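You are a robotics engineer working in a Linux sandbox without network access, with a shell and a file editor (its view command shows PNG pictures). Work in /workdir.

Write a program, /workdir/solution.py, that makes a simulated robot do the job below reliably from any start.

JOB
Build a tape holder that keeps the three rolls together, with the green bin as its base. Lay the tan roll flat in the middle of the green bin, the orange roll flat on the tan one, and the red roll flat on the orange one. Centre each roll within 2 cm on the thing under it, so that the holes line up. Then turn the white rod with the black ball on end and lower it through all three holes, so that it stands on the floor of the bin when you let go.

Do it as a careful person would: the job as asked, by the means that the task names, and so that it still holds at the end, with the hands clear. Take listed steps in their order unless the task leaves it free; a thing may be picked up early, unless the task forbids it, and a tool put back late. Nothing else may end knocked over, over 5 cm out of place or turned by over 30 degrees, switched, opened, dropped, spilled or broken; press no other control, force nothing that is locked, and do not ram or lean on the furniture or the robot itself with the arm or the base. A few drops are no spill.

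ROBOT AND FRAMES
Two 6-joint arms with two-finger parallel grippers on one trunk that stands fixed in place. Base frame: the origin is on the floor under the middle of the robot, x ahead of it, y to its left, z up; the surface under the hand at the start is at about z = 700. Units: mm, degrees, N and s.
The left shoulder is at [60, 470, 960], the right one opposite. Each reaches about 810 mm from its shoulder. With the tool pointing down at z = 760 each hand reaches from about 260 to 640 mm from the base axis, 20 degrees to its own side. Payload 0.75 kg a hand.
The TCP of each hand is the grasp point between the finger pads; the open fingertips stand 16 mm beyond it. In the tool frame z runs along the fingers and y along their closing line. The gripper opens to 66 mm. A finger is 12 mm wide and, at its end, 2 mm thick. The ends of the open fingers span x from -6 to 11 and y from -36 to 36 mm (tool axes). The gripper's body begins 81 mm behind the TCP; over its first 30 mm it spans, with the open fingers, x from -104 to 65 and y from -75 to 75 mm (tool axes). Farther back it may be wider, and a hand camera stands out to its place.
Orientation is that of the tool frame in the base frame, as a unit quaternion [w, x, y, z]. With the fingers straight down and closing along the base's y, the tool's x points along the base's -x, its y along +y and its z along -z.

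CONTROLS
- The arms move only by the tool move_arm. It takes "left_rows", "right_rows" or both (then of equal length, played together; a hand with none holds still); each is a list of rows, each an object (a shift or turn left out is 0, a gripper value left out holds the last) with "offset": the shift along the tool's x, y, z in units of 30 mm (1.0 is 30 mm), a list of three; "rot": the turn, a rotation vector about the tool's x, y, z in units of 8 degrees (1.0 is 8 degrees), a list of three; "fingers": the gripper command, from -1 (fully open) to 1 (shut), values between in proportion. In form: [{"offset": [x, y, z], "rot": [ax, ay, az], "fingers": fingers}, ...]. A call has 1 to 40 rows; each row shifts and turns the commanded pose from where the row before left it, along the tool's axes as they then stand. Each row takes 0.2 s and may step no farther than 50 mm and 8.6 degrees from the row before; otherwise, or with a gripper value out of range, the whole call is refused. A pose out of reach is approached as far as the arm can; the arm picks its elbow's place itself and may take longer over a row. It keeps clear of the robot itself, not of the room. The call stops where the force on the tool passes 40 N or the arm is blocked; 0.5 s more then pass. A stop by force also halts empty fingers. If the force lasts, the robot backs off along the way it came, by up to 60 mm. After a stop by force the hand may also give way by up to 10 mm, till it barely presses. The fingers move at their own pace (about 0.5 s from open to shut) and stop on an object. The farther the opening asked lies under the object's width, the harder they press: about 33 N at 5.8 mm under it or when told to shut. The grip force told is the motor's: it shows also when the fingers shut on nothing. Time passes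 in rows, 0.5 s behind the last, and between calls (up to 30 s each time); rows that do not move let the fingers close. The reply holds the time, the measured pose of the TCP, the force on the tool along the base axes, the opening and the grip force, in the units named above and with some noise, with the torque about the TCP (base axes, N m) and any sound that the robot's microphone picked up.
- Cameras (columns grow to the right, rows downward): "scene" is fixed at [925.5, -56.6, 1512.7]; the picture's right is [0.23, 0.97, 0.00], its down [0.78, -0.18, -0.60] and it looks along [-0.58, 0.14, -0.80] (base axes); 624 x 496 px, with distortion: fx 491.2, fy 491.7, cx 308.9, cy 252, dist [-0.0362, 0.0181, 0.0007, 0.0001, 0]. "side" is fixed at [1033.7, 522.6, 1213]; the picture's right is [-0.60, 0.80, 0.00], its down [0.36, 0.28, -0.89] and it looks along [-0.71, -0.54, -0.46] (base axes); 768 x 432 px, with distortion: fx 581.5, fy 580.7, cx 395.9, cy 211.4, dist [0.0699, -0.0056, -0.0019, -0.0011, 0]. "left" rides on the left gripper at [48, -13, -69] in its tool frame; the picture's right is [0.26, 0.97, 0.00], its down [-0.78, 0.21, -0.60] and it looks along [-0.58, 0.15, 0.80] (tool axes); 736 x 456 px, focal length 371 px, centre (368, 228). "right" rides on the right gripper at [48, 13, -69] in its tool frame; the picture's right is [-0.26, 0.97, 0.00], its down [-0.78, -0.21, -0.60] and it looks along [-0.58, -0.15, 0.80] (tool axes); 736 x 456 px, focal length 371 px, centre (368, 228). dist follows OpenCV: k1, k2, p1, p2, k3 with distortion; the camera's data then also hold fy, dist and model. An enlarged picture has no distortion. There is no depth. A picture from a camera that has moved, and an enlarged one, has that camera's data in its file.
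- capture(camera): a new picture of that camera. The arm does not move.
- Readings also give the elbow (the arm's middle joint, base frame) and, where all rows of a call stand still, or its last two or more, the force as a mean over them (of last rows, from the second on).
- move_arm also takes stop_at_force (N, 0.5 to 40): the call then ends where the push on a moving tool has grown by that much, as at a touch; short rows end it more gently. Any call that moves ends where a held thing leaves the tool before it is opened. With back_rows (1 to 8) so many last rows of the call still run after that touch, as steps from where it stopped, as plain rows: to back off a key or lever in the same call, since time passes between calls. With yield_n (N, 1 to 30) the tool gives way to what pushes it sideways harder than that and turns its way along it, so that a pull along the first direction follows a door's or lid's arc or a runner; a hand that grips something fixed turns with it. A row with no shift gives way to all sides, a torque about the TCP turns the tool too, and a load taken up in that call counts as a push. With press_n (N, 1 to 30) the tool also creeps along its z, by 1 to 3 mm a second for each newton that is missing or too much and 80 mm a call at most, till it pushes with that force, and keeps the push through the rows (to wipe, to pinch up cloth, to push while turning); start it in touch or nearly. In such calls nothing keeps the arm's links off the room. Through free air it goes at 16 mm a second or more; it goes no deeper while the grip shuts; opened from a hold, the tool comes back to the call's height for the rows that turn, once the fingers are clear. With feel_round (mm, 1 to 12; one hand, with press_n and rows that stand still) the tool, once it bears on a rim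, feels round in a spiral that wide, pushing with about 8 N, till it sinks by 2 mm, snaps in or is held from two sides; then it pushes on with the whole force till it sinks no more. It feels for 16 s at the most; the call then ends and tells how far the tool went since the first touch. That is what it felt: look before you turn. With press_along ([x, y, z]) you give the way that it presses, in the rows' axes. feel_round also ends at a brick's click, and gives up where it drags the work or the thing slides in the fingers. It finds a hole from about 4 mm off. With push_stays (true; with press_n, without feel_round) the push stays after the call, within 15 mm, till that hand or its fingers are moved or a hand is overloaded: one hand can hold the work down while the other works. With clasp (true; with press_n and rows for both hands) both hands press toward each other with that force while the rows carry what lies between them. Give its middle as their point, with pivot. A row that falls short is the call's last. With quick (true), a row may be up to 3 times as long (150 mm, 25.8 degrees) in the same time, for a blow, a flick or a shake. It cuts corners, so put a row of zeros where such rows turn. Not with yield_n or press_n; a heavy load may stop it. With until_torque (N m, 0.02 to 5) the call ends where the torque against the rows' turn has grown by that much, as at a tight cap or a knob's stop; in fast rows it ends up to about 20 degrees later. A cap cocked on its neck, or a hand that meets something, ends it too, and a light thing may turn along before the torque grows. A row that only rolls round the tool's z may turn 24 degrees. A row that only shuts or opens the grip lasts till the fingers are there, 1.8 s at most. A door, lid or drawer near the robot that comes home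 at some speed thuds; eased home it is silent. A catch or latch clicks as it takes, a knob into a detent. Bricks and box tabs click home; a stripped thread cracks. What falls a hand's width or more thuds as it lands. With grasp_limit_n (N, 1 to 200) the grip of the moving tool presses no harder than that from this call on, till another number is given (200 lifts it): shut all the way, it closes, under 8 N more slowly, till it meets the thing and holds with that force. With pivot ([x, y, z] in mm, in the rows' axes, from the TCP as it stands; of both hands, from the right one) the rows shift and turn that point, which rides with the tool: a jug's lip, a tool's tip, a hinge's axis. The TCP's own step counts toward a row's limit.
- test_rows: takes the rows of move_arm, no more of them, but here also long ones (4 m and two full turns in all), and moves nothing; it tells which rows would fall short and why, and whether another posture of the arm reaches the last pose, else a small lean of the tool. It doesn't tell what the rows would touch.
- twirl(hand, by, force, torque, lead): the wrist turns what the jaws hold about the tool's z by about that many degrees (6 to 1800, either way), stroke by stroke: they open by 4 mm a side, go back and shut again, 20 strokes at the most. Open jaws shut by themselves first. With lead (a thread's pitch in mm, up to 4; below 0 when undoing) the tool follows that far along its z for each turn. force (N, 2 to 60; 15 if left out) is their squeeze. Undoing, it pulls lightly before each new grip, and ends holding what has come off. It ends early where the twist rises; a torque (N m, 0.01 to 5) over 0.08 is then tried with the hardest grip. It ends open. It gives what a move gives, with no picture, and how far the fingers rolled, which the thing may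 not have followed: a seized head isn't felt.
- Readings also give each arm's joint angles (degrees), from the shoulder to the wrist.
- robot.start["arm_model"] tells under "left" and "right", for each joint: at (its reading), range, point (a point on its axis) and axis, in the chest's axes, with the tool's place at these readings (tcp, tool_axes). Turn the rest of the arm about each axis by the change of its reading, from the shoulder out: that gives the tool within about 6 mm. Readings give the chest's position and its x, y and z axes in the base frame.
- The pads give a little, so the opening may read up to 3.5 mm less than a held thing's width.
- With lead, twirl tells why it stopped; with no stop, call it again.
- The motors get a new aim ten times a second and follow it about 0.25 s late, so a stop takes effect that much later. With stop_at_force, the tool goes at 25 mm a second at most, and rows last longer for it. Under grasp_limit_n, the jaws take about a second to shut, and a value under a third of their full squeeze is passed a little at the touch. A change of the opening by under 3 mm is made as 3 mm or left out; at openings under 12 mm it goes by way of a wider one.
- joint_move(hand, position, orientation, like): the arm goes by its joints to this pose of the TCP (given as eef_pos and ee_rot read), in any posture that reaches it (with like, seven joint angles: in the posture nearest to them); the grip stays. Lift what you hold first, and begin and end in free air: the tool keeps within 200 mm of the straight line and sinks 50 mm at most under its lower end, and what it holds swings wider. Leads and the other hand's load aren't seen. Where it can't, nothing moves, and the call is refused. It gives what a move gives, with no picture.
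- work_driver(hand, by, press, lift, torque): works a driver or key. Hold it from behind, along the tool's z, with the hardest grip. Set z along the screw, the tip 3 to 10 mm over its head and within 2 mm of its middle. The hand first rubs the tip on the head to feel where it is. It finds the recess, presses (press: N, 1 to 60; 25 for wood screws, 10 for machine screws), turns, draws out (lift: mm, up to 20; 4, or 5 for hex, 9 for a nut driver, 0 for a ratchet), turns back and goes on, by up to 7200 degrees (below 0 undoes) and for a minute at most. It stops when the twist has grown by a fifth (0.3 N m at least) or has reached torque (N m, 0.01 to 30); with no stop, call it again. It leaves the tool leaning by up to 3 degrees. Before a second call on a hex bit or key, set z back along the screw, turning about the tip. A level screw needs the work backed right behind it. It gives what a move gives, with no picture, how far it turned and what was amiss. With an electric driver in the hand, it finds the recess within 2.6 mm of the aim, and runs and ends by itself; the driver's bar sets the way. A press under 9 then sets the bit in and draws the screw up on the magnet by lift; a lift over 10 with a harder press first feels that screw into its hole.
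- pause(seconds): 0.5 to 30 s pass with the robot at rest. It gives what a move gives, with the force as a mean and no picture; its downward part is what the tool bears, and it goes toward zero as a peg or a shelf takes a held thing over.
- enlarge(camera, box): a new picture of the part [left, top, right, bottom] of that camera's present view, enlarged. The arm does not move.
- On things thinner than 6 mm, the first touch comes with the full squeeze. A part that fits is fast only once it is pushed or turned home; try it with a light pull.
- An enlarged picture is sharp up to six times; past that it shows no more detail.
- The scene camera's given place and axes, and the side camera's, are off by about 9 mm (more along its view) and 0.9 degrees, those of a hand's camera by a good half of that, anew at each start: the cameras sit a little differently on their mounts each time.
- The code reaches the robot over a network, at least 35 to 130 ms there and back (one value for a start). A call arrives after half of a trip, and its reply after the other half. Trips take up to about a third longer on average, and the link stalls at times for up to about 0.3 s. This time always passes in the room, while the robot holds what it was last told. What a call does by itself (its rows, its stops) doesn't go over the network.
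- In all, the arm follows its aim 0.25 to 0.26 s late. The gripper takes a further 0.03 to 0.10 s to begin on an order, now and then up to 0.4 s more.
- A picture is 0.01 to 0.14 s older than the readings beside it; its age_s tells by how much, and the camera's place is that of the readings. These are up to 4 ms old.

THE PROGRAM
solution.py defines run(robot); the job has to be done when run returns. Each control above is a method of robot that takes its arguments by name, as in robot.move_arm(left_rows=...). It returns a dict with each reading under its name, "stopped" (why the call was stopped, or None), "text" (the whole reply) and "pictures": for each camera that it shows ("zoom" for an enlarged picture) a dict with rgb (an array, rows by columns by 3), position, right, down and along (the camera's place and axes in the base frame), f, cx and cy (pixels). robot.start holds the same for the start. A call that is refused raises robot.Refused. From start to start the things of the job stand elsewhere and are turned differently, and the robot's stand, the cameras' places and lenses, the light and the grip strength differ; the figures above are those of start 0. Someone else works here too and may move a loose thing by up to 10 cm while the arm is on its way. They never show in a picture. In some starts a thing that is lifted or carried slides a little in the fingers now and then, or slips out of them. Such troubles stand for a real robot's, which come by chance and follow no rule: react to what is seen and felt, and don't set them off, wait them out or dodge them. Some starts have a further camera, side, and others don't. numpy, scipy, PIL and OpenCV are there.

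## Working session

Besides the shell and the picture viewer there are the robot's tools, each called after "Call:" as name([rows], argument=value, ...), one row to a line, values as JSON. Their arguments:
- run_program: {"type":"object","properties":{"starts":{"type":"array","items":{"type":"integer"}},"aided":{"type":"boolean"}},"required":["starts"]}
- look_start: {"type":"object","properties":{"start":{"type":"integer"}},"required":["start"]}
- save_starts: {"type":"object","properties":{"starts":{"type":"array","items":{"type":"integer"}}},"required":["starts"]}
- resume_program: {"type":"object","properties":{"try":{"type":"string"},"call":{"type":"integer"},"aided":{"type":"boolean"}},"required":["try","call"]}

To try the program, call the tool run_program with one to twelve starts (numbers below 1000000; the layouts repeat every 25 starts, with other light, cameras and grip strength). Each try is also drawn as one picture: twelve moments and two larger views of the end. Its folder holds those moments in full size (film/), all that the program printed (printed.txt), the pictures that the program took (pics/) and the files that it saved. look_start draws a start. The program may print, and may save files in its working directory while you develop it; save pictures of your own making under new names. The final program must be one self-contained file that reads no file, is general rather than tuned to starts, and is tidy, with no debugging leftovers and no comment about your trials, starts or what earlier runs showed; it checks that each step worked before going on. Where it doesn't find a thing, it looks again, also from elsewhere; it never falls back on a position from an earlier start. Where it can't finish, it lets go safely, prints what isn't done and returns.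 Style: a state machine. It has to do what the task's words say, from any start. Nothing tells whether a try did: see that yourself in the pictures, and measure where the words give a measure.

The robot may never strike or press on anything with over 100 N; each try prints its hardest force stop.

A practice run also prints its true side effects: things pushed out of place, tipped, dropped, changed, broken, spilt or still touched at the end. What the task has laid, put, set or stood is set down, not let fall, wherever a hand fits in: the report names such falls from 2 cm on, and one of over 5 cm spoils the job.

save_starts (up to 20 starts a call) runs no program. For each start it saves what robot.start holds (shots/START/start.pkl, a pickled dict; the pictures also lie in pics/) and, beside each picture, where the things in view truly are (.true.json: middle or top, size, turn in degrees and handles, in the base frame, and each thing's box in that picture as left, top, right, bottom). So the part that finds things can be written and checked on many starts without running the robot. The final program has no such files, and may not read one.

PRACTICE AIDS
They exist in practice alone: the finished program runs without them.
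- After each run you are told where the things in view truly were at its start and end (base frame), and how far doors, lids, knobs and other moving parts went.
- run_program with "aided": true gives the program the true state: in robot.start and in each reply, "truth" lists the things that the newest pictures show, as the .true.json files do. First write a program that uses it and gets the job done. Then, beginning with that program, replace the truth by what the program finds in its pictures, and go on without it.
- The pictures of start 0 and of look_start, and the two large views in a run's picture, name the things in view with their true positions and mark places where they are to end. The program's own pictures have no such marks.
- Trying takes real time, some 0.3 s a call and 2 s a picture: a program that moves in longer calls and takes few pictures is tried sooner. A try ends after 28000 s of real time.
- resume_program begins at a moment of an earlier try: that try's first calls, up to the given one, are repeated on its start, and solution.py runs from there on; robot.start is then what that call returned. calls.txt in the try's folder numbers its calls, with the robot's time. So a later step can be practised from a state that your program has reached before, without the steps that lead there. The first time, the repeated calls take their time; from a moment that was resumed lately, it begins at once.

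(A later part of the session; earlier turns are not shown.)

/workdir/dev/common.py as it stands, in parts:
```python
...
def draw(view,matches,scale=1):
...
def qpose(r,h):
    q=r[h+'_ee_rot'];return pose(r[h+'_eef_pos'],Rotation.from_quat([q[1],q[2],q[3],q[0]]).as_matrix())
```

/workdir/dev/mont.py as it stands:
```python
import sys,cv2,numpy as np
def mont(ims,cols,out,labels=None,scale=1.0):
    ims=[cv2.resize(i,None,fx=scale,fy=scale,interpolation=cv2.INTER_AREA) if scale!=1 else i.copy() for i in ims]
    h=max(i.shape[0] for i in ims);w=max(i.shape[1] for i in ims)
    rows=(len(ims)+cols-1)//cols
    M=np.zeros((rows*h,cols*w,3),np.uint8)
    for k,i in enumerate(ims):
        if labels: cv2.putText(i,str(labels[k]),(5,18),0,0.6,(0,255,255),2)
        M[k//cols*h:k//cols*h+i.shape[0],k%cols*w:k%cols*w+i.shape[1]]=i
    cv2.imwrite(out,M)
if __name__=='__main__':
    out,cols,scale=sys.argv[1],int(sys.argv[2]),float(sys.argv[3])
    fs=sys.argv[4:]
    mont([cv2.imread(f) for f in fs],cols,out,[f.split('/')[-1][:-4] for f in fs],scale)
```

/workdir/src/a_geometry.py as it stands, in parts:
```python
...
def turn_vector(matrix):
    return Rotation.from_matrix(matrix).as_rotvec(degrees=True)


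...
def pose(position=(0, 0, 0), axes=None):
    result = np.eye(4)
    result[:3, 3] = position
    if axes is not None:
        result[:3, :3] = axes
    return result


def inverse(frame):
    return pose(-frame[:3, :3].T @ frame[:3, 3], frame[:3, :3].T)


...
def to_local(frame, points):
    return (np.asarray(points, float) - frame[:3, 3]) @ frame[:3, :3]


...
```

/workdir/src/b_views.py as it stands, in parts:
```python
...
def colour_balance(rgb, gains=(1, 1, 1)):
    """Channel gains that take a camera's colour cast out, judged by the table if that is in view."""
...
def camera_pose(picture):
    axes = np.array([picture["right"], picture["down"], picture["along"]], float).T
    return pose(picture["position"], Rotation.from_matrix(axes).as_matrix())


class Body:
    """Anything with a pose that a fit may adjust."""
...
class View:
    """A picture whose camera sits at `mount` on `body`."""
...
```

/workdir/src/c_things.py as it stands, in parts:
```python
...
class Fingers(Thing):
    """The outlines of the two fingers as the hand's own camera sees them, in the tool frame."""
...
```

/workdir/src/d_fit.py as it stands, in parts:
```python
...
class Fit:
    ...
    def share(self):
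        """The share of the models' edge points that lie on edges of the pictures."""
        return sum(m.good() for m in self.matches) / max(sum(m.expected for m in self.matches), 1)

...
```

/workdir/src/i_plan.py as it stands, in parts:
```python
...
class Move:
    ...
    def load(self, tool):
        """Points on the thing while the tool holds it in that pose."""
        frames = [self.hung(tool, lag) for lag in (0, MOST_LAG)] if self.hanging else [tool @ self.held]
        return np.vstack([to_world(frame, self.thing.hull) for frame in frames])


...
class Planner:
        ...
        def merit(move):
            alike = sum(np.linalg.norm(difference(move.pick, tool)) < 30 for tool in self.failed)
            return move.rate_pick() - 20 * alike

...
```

View /tmp/m.png

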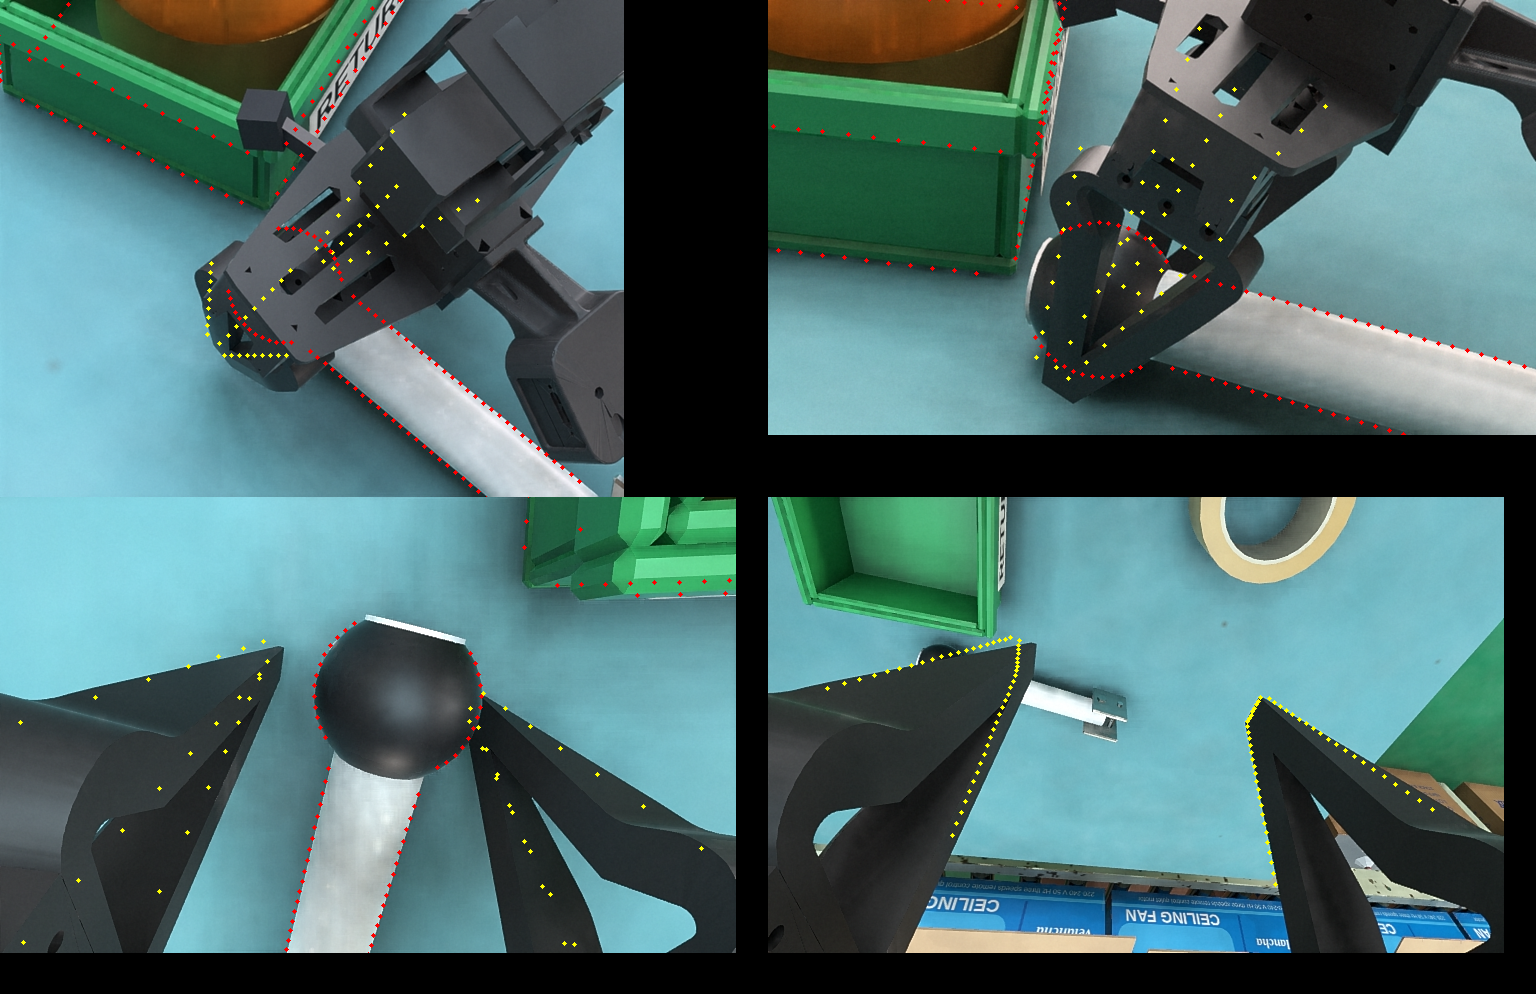

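```bash
cd /workdir/dev && cat > mount.py <<'E'
"""mount fits on all start pictures: single start against many starts"""
from common import *
from PIL import Image
import re
seen={}
for d in sorted(glob.glob('/workdir/runs/*_start*'))+sorted(glob.glob('/workdir/shots/*')):
    n=int(re.findall(r'(\d+)$',d)[0])
    if os.path.exists(d+'/pics/000_left.png') and n not in seen: seen[n]=d
print(len(seen))
NOM={'left':([48,-13,-69],[.26,.97,0],[-.78,.21,-.6],[-.58,.15,.8]),'right':([48,13,-69],[-.26,.97,0],[-.78,-.21,-.6],[-.58,-.15,.8])}
ref=pickle.load(open('/workdir/shots/0/start.pkl','rb'))
rows=[]
for n,d in sorted(seen.items()):
    for h in HANDS:
        p=json.load(open(f'{d}/pics/000_{h}.json'));p['rgb']=np.array(Image.open(f'{d}/pics/000_{h}.png').convert('RGB'))
        nominal=inverse(qpose(ref,h))@camera_pose(ref['pictures'][h])
        res=[]
        mount=Body(nominal);v=View(p,mount,colour_balance(p['rgb']))
        for s in (0,-10,-5,5,10):
            mount.pose=nominal@pose(s*UP)
            f=Fit([(v,Fingers(65.9))],{mount:[3.5,3.5,3.5,.3,.3,.3]},(12,6,3,1.5))
            res.append((f.share(),f.merit(),to_local(nominal,mount.position)))
        b=max(res,key=lambda r:r[1])
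        rows.append((n,h,res[0][0],b[0],np.linalg.norm(b[2]-res[0][2]),b[2]))
        if res[0][0]<0.9 or rows[-1][4]>1: print(n,h,'share %.2f best %.2f'%(res[0][0],b[0]),res[0][2],b[2])
print(len(rows),np.percentile([r[2] for r in rows],[0,5,25,50]),np.std([r[5] for r in rows],axis=0),np.mean([r[5] for r in rows],axis=0),np.max(np.abs([r[5] for r in rows]),axis=0))
E
python3 mount.py
```

```text
60
0 left share 0.82 best 0.83 [ 2.1  -3.96  6.32] [ 2.07 -4.    6.6 ]
0 right share 0.79 best 0.79 [ 1.65  4.4  -3.96] [ 1.65  4.4  -3.96]
1 left share 0.83 best 0.84 [0.46 2.21 4.43] [0.47 2.17 4.64]
1 right share 0.75 best 0.75 [-2.54 -4.69  5.85] [-2.54 -4.69  5.85]
2 left share 0.81 best 0.82 [-1.98  4.59 -1.64] [-2.12  4.78 -2.42]
2 right share 0.82 best 0.84 [-2.07  1.21  3.18] [-2.13  1.08  3.58]
3 left share 0.69 best 0.75 [ 1.66 -0.96 -4.41] [ 1.23 -0.56 -6.15]
3 right share 0.72 best 0.78 [ 2.37  3.3  -4.12] [ 3.37  4.23 -7.83]
4 left share 0.67 best 0.76 [-4.95  0.24 -4.32] [-5.85  1.18 -7.89]
4 right share 0.74 best 0.84 [-6.5   4.66 -5.99] [-6.33  5.5  -8.23]
5 left share 0.74 best 0.74 [ 1.28 -0.19 -4.27] [ 1.28 -0.19 -4.27]
5 right share 0.84 best 0.88 [ 0.8   1.25 -0.74] [0.6  1.01 0.15]
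6 left share 0.67 best 0.73 [-5.29  0.04 -2.81] [-6.26  1.24 -6.65]
6 right share 0.78 best 0.82 [-1.86  1.51  2.49] [-2.11  1.14  3.71]
7 left share 0.83 best 0.83 [-1.88  1.31 -0.06] [-1.88  1.31 -0.06]
7 right share 0.86 best 0.92 [-0.48  2.88  0.34] [-0.6   2.73  0.92]
8 left share 0.84 best 0.85 [-0.66  4.57  3.39] [-0.53  4.39  4.01]
9 left share 0.81 best 0.84 [5.44 1.17 1.41] [5.38 1.01 2.19]
9 right share 0.77 best 0.82 [-1.44  0.32  2.8 ] [-1.6   0.05  3.85]
10 left share 0.88 best 0.88 [-2.84  3.19  6.18] [-2.84  3.19  6.18]
10 right share 0.69 best 0.79 [-0.11  2.38 -6.86] [  0.57   3.52 -10.58]
11 left share 0.80 best 0.80 [ 0.69 -3.58 -3.44] [ 0.69 -3.58 -3.44]
11 right share 0.81 best 0.81 [2.53 5.63 3.12] [2.53 5.63 3.12]
12 left share 0.69 best 0.80 [-1.41 -0.08 -6.47] [-2.24  0.7  -9.79]
12 right share 0.84 best 0.84 [0.93 4.27 1.69] [0.93 4.27 1.69]
13 left share 0.82 best 0.83 [-3.27 -0.13  1.97] [-3.04 -0.44  2.99]
13 right share 0.75 best 0.83 [ 2.26  1.4  -3.18] [ 2.65  1.79 -4.67]
14 left share 0.72 best 0.81 [-0.56 -0.7  -4.83] [-0.97 -0.29 -6.41]
14 right share 0.70 best 0.72 [7.77 3.1  4.38] [7.13 2.16 6.82]
15 left share 0.81 best 0.81 [-0.41  1.4   1.17] [-0.41  1.4   1.17]
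15 right share 0.75 best 0.80 [2.05 2.46 0.57] [ 2.59  3.17 -1.71]
16 left share 0.72 best 0.76 [-1.81  0.85  1.44] [-1.7   0.73  1.98]
16 right share 0.75 best 0.81 [-0.91  3.17 -3.61] [-0.61  3.57 -4.95]
17 left share 0.78 best 0.79 [ 3.22 -1.58 -0.17] [ 3.22 -1.62  0.27]
17 right share 0.70 best 0.78 [ 1.16 -2.24 -4.89] [ 1.55 -1.86 -6.45]
18 left share 0.66 best 0.74 [-3.96  0.7  -4.76] [-4.84  1.45 -7.96]
18 right share 0.73 best 0.80 [0.41 0.8  5.94] [0.34 0.59 6.5 ]
19 left share 0.67 best 0.74 [ 0.65 -5.23  6.15] [ 0.47 -5.91  7.73]
19 right share 0.74 best 0.83 [ 0.84 -0.1  -3.94] [ 1.28  0.33 -5.64]
20 left share 0.65 best 0.76 [ 0.52  0.87 -7.32] [ -0.25   2.12 -11.51]
20 right share 0.78 best 0.80 [-0.52  3.24  4.7 ] [-0.62  2.95  5.53]
21 left share 0.73 best 0.73 [ 0.12 -2.87 -2.33] [ 0.12 -2.87 -2.33]
21 right share 0.79 best 0.80 [ 2.02 -0.61  2.99] [ 1.92 -0.9   3.76]
22 right share 0.82 best 0.84 [-3.03  0.69  3.98] [-3.02  0.58  4.51]
23 left share 0.74 best 0.74 [-0.48 -0.17 -2.63] [-0.48 -0.17 -2.63]
23 right share 0.71 best 0.75 [2.72 3.22 8.44] [ 2.4   2.39 10.31]
24 left share 0.80 best 0.83 [ 2.05 -2.28  9.13] [ 2.   -2.52  9.65]
24 right share 0.80 best 0.95 [1.82 5.48 9.22] [ 1.57  4.94 10.69]
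25 left share 0.80 best 0.80 [-7.72  2.89  3.35] [-7.72  2.89  3.35]
25 right share 0.78 best 0.80 [-3.88 -2.35  1.21] [-3.88 -2.38  1.46]
26 right share 0.87 best 0.90 [-2.2   7.23  3.23] [-2.26  7.14  3.57]
27 right share 0.70 best 0.74 [ 1.61  1.82 -2.96] [ 2.48  2.79 -6.55]
28 left share 0.85 best 0.87 [1.27 2.   4.36] [1.36 1.79 4.98]
28 right share 0.78 best 0.89 [5.48 2.9  8.34] [ 5.15  2.2  10.05]
29 left share 0.47 best 0.63 [-4.11  4.26  1.54] [-6.6   0.55 10.33]
29 right share 0.84 best 0.88 [-2.77  5.25  8.48] [-2.92  4.81  9.6 ]
30 left share 0.71 best 0.71 [-2.78  3.45 -4.65] [-3.54  4.14 -7.5 ]
30 right share 0.69 best 0.83 [ 1.19 -2.02  8.74] [ 1.18 -2.67  9.98]
31 left share 0.72 best 0.72 [ 0.98  1.76 -1.62] [ 0.98  1.76 -1.62]
31 right share 0.71 best 0.83 [-0.32  0.61  9.37] [-0.25 -0.07 10.62]
32 left share 0.82 best 0.84 [-1.77  0.4   2.3 ] [-1.62  0.19  2.99]
32 right share 0.73 best 0.77 [4.91 1.07 4.12] [ 4.13 -0.11  7.37]
34 left share 0.78 best 0.82 [ 3.69  2.66 -0.67] [3.89 2.41 0.25]
34 right share 0.85 best 0.85 [-3.14  4.62 -3.12] [-3.14  4.62 -3.12]
35 left share 0.78 best 0.88 [-3.    1.02 13.02] [-2.94  0.63 13.78]
35 right share 0.82 best 0.82 [2.59 3.7  0.5 ] [2.59 3.7  0.5 ]
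38 left share 0.85 best 0.87 [ 3.45  5.13 -1.72] [ 3.42  4.92 -1.06]
38 right share 0.86 best 0.86 [ 2.5  -0.62  9.32] [ 2.5  -0.62  9.32]
100 left share 0.77 best 0.83 [-0.09  2.33  7.17] [-0.03  2.17  7.79]
100 right share 0.68 best 0.76 [ 2.08 -0.88 -3.69] [ 2.65 -0.28 -6.21]
101 left share 0.71 best 0.78 [-0.5   2.35 -1.63] [-0.89  2.84 -3.27]
101 right share 0.82 best 0.82 [ 0.29 -0.33 -1.66] [ 0.29 -0.33 -1.66]
102 left share 0.89 best 0.89 [ 1.45  6.4  -2.16] [ 1.45  6.4  -2.16]
102 right share 0.76 best 0.81 [-2.26  3.72 -3.46] [-1.87  4.16 -5.09]
103 left share 0.83 best 0.87 [-0.5   6.89  6.82] [-0.44  6.66  7.36]
103 right share 0.70 best 0.75 [ 2.32 -2.03 -2.61] [ 2.77 -1.13 -5.45]
104 left share 0.71 best 0.77 [-8.71  0.72 -0.17] [-9.09  1.07 -1.44]
104 right share 0.78 best 0.88 [-1.73  1.58 13.43] [-1.69  1.15 14.24]
105 left share 0.66 best 0.69 [-8.21  5.45  1.25] [-7.76  5.09  2.63]
105 right share 0.74 best 0.74 [1.59 6.26 1.75] [1.59 6.26 1.75]
106 left share 0.66 best 0.76 [ 0.42 -1.39 -3.48] [-0.03 -0.93 -5.2 ]
106 right share 0.69 best 0.72 [4.69 1.61 2.95] [4.17 0.71 5.23]
107 left share 0.63 best 0.76 [ 2.23 -3.61  6.13] [ 2.22 -4.28  7.82]
107 right share 0.81 best 0.84 [3.9  6.86 4.63] [3.7  6.66 5.32]
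108 left share 0.84 best 0.84 [-5.28  2.84  7.09] [-5.28  2.84  7.09]
108 right share 0.88 best 0.88 [1.3  3.06 1.28] [1.3  3.06 1.28]
109 left share 0.76 best 0.76 [ 3.68 -1.13 -4.78] [ 3.68 -1.13 -4.78]
109 right share 0.88 best 0.89 [-0.35 -0.02  5.33] [-0.38 -0.12  5.66]
110 left share 0.75 best 0.75 [-5.86 -1.99 -0.31] [-5.86 -1.99 -0.31]
110 right share 0.68 best 0.75 [ 8.07 -0.   -0.59] [ 8.63  0.55 -2.52]
111 left share 0.72 best 0.79 [-5.82  0.36 11.3 ] [-5.78 -0.2  12.29]
111 right share 0.77 best 0.78 [ 1.31  0.36 -0.62] [1.04 0.08 0.47]
212 right share 0.88 best 0.88 [1.97 3.67 1.18] [1.97 3.67 1.18]
213 left share 0.74 best 0.80 [-2.71  3.44 -1.64] [-3.11  3.86 -3.13]
213 right share 0.70 best 0.78 [ 1.82  0.79 -1.54] [ 2.31  1.31 -3.42]
214 left share 0.67 best 0.74 [-3.53  1.76 -1.15] [-3.99  2.14 -2.79]
214 right share 0.88 best 0.90 [-1.03  0.43 10.72] [-1.02  0.23 11.15]
215 left share 0.78 best 0.78 [-0.28 -0.3  -0.42] [-0.28 -0.3  -0.42]
215 right share 0.80 best 0.82 [0.92 3.8  3.95] [0.66 3.49 5.12]
216 left share 0.78 best 0.80 [ 1.38 -0.72  6.12] [ 1.3  -0.77  6.73]
216 right share 0.72 best 0.79 [2.05 3.29 1.14] [1.54 2.68 3.14]
217 left share 0.83 best 0.84 [ 1.69 -3.12  8.33] [ 1.65 -3.22  8.86]
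217 right share 0.79 best 0.79 [-0.6   0.71 -2.9 ] [-0.6   0.71 -2.9 ]
218 right share 0.68 best 0.76 [-0.49  4.64  5.2 ] [-0.65  4.48  6.01]
219 right share 0.86 best 0.89 [0.78 2.99 7.64] [0.65 2.5  8.79]
220 left share 0.86 best 0.87 [-0.27  5.65  4.13] [-0.24  5.39  4.87]
220 right share 0.78 best 0.89 [8.37 3.56 9.14] [ 8.05  2.85 10.77]
221 right share 0.88 best 0.89 [-6.26  4.64  0.18] [-6.12  4.39  0.87]
222 left share 0.65 best 0.77 [-2.37 -1.87 -7.29] [ -3.35  -1.1  -11.16]
222 right share 0.76 best 0.76 [3.9  3.13 0.07] [3.9  3.13 0.07]
223 left share 0.82 best 0.82 [-6.9   1.81  3.1 ] [-6.9   1.81  3.1 ]
223 right share 0.86 best 0.86 [-1.16  1.74  1.96] [-1.16  1.74  1.96]
120 [0.47 0.66 0.72 0.78] [3.28 2.75 6.06] [-0.14  1.76  1.73] [ 9.09  7.68 14.24]
```

```bash
cd /workdir/dev && cat > mount2.py <<'E'
from common import *
from PIL import Image
import re
seen={}
for d in sorted(glob.glob('/workdir/runs/*_start*'))+sorted(glob.glob('/workdir/shots/*')):
    n=int(re.findall(r'(\d+)$',d)[0])
    if os.path.exists(d+'/pics/000_left.png') and n not in seen: seen[n]=d
ref=pickle.load(open('/workdir/shots/0/start.pkl','rb'))
def load(n,h):
    d=seen[n];p=json.load(open(f'{d}/pics/000_{h}.json'));p['rgb']=np.array(Image.open(f'{d}/pics/000_{h}.png').convert('RGB'))
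    return p,inverse(qpose(ref,h))@camera_pose(ref['pictures'][h])
if __name__=='__main__':
    rows=[];ims=[];labels=[];E={h:[] for h in HANDS}
    for n in sorted(seen):
        for h in HANDS:
            p,nominal=load(n,h);res=[]
            mount=Body(nominal);v=View(p,mount,colour_balance(p['rgb']))
            for s in (0,-12,12):
                mount.pose=nominal@pose(s*UP)
                f=Fit([(v,Fingers(65.9))],{mount:[20,20,20,.6,.6,.6]},(12,6,3,1.5,1,1))
                res.append((f.share(),f.merit(),to_local(nominal,mount.position),mount.pose,f))
            b=max(res,key=lambda r:r[1]);mount.pose=b[3]
            rows.append((n,h,res[0][0],b[0],max(np.linalg.norm(b[2]-r[2]) for r in res),b[2],turn_vector(nominal[:3,:3].T@b[3][:3,:3])))
            if b[0]<0.8 or rows[-1][4]>1: print(n,h,'share %.2f best %.2f'%(res[0][0],b[0]),*[r[2] for r in res],rows[-1][6])
            if (n,h) in((222,'left'),(29,'left'),(20,'left'),(105,'left')): ims.append(draw(v,b[4].matches));labels.append(f'{n} {h}')
    for h in HANDS:
        R=[r for r in rows if r[1]==h]
        print(h,np.percentile([r[3] for r in R],[0,5,25,50]),'sd',np.std([r[5] for r in R],axis=0),'mean',np.mean([r[5] for r in R],axis=0),'max',np.max(np.abs([r[5] for r in R]),axis=0),'rot',np.mean([r[6] for r in R],axis=0),np.std([r[6] for r in R],axis=0))
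    mont(ims,2,'/tmp/m.png',labels,1.0)
E
python3 mount2.py
```

```text
0 right share 0.79 best 0.79 [ 2.03  5.   -4.93] [ 2.02  5.01 -4.96] [ 2.03  5.   -4.91] [ 0.2  -0.07 -0.12]
3 left share 0.77 best 0.78 [ 0.9  -0.19 -7.29] [ 0.89 -0.19 -7.32] [ 0.9  -0.18 -7.26] [ 0.21  0.05 -0.16]
3 right share 0.79 best 0.79 [ 3.71  4.8  -8.34] [ 3.72  4.8  -8.37] [ 3.71  4.81 -8.3 ] [ 0.25 -0.06  0.15]
4 left share 0.76 best 0.76 [-6.11  1.33 -7.71] [-6.11  1.33 -7.75] [-6.11  1.33 -7.67] [ 0.24  0.   -0.18]
5 left share 0.74 best 0.75 [ 1.13  0.29 -5.32] [ 1.14  0.29 -5.35] [ 1.13  0.3  -5.29] [ 0.22  0.   -0.16]
6 left share 0.73 best 0.74 [-6.41  1.13 -5.96] [-6.42  1.09 -6.  ] [-6.39  1.1  -5.87] [ 0.24 -0.01 -0.21]
11 left share 0.79 best 0.80 [ 0.34 -3.29 -4.63] [ 0.34 -3.29 -4.65] [ 0.34 -3.29 -4.6 ] [ 0.23  0.05 -0.12]
14 right share 0.79 best 0.79 [7.94 2.9  5.06] [7.95 2.93 4.96] [7.91 2.76 5.2 ] [0.2  0.02 0.3 ]
15 right share 0.86 best 0.89 [ 2.64  3.44 -1.05] [ 2.74  3.52 -1.38] [ 2.42  3.22 -0.35] [0.33 0.   0.36]
16 left share 0.78 best 0.79 [-1.92  1.07  1.44] [-1.92  1.07  1.42] [-1.92  1.07  1.46] [ 0.23  0.05 -0.06]
17 left share 0.79 best 0.79 [ 3.3  -1.43 -0.19] [ 3.3  -1.43 -0.21] [ 3.3  -1.43 -0.17] [ 0.22  0.02 -0.09]
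17 right share 0.77 best 0.78 [ 1.75 -1.7  -6.75] [ 1.75 -1.7  -6.78] [ 1.75 -1.7  -6.73] [ 0.24 -0.06  0.03]
18 left share 0.76 best 0.76 [-5.07  1.7  -7.92] [-5.08  1.68 -7.95] [-5.07  1.7  -7.9 ] [ 0.23  0.06 -0.06]
19 left share 0.78 best 0.80 [ 0.46 -6.02  7.55] [ 0.45 -6.03  7.53] [ 0.46 -6.02  7.57] [ 0.2   0.02 -0.09]
20 left share 0.79 best 0.79 [ -0.4    2.47 -11.72] [ -0.4    2.47 -11.74] [ -0.4    2.47 -11.69] [0.21 0.08 0.01]
21 left share 0.73 best 0.73 [ 0.1  -2.88 -2.54] [ 0.1  -2.87 -2.56] [ 0.1  -2.88 -2.52] [ 0.2   0.01 -0.11]
23 left share 0.74 best 0.74 [-0.7   0.3  -3.47] [-0.7  0.3 -3.5] [-0.7   0.31 -3.44] [ 0.22  0.   -0.22]
25 left share 0.78 best 0.78 [-7.98  3.06  3.42] [ -0.8   11.82 -24.46] [-7.98  3.05  3.45] [ 0.22 -0.03 -0.27]
25 right share 0.80 best 0.80 [-3.91 -2.27  1.25] [-3.9  -2.27  1.23] [-3.91 -2.27  1.27] [ 0.22 -0.07 -0.01]
27 right share 0.80 best 0.80 [ 2.61  2.9  -6.07] [ 2.62  2.9  -6.1 ] [ 2.61  2.9  -6.03] [ 0.24 -0.05  0.19]
28 right share 0.90 best 0.90 [5.41 2.8  9.18] [ -5.96  15.46 -29.34] [5.41 2.78 9.21] [0.26 0.13 0.27]
29 left share 0.71 best 0.71 [-6.71  0.23 11.04] [-4.41  4.28  2.16] [-6.7   0.15 11.22] [ 0.12 -0.05 -0.3 ]
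30 left share 0.77 best 0.77 [-3.62  4.57 -7.42] [-3.66  4.6  -7.57] [-3.59  4.55 -7.3 ] [ 0.23 -0.   -0.1 ]
100 right share 0.77 best 0.77 [ 2.81 -0.23 -5.83] [ 2.81 -0.24 -5.86] [ 2.81 -0.23 -5.8 ] [ 0.22 -0.06  0.07]
103 right share 0.76 best 0.77 [ 2.97 -1.53 -4.42] [ 2.97 -1.53 -4.44] [ 2.97 -1.54 -4.38] [ 0.22 -0.04  0.14]
104 left share 0.77 best 0.77 [-9.33  1.23 -1.34] [ -3.35   7.7  -26.38] [-9.33  1.23 -1.32] [ 0.22 -0.02 -0.1 ]
105 left share 0.74 best 0.74 [-9.34  6.69 -1.25] [-8.17  9.17 -7.36] [-9.31  6.65 -1.14] [ 0.22  0.   -0.34]
106 left share 0.77 best 0.78 [-0.36 -0.67 -6.07] [-0.37 -0.67 -6.09] [-0.37 -0.67 -6.05] [ 0.19  0.04 -0.18]
106 right share 0.79 best 0.79 [4.87 1.39 3.65] [4.88 1.4  3.59] [4.86 1.37 3.7 ] [ 0.25 -0.01  0.28]
107 left share 0.78 best 0.79 [ 2.06 -4.28  7.52] [ 2.05 -4.29  7.47] [ 2.06 -4.28  7.55] [ 0.23  0.02 -0.24]
107 right share 0.85 best 0.86 [3.99 7.34 4.66] [ 2.96  1.52 11.06] [3.98 7.33 4.67] [ 0.3  -0.02  0.05]
109 left share 0.75 best 0.75 [ 3.91 -0.97 -5.45] [ 3.91 -0.98 -5.47] [ 3.92 -0.97 -5.42] [ 0.21 -0.03 -0.17]
110 left share 0.77 best 0.78 [-6.53 -1.78 -1.75] [-6.81 -1.52 -2.66] [-6.41 -1.89 -1.34] [ 0.14  0.03 -0.03]
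110 right share 0.74 best 0.75 [ 8.97  0.58 -2.42] [ 8.97  0.6  -2.45] [ 8.97  0.58 -2.39] [ 0.23 -0.02  0.12]
111 left share 0.79 best 0.79 [-5.9  -0.29 12.61] [-5.9  -0.29 12.58] [-5.9  -0.3  12.63] [ 0.19 -0.05 -0.23]
111 right share 0.78 best 0.79 [ 1.44  0.59 -0.74] [ 1.45  0.59 -0.76] [ 1.44  0.59 -0.72] [ 0.25 -0.07  0.01]
214 left share 0.74 best 0.74 [-4.22  2.57 -2.9 ] [-4.21  2.57 -2.87] [-4.2   2.54 -2.81] [ 0.25  0.04 -0.18]
215 left share 0.79 best 0.79 [-0.4  -0.01 -0.76] [-0.41 -0.01 -0.78] [-0.4  -0.01 -0.73] [ 0.24  0.03 -0.16]
218 right share 0.70 best 0.72 [-0.4   4.95  5.36] [-0.4   4.99  5.35] [-0.42  4.99  5.37] [ 0.21 -0.1  -0.03]
219 left share 1.00 best 1.00 [-0.89  5.95 13.46] [ 6.11 -9.4  17.18] [-0.88  5.94 13.47] [ 0.44  0.   -0.34]
222 left share 0.78 best 0.79 [ -3.8   -0.86 -12.06] [ -3.8   -0.87 -12.1 ] [ -3.8   -0.86 -12.03] [ 0.18  0.06 -0.01]
222 right share 0.78 best 0.78 [ 4.44  3.77 -1.12] [ 4.44  3.78 -1.13] [ 4.43  3.77 -1.08] [ 0.25 -0.05  0.1 ]
left [0.71 0.74 0.78 0.83] sd [3.46 3.26 6.53] mean [-1.29  1.85  0.88] max [ 9.34  8.29 14.27] rot [ 0.26  0.03 -0.12] [0.07 0.04 0.13]
right [0.72 0.77 0.8  0.84] sd [3.02 2.6  5.85] mean [1.05 2.47 1.76] max [ 8.97  7.81 14.55] rot [ 0.27 -0.03  0.15] [0.05 0.05 0.13]
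```

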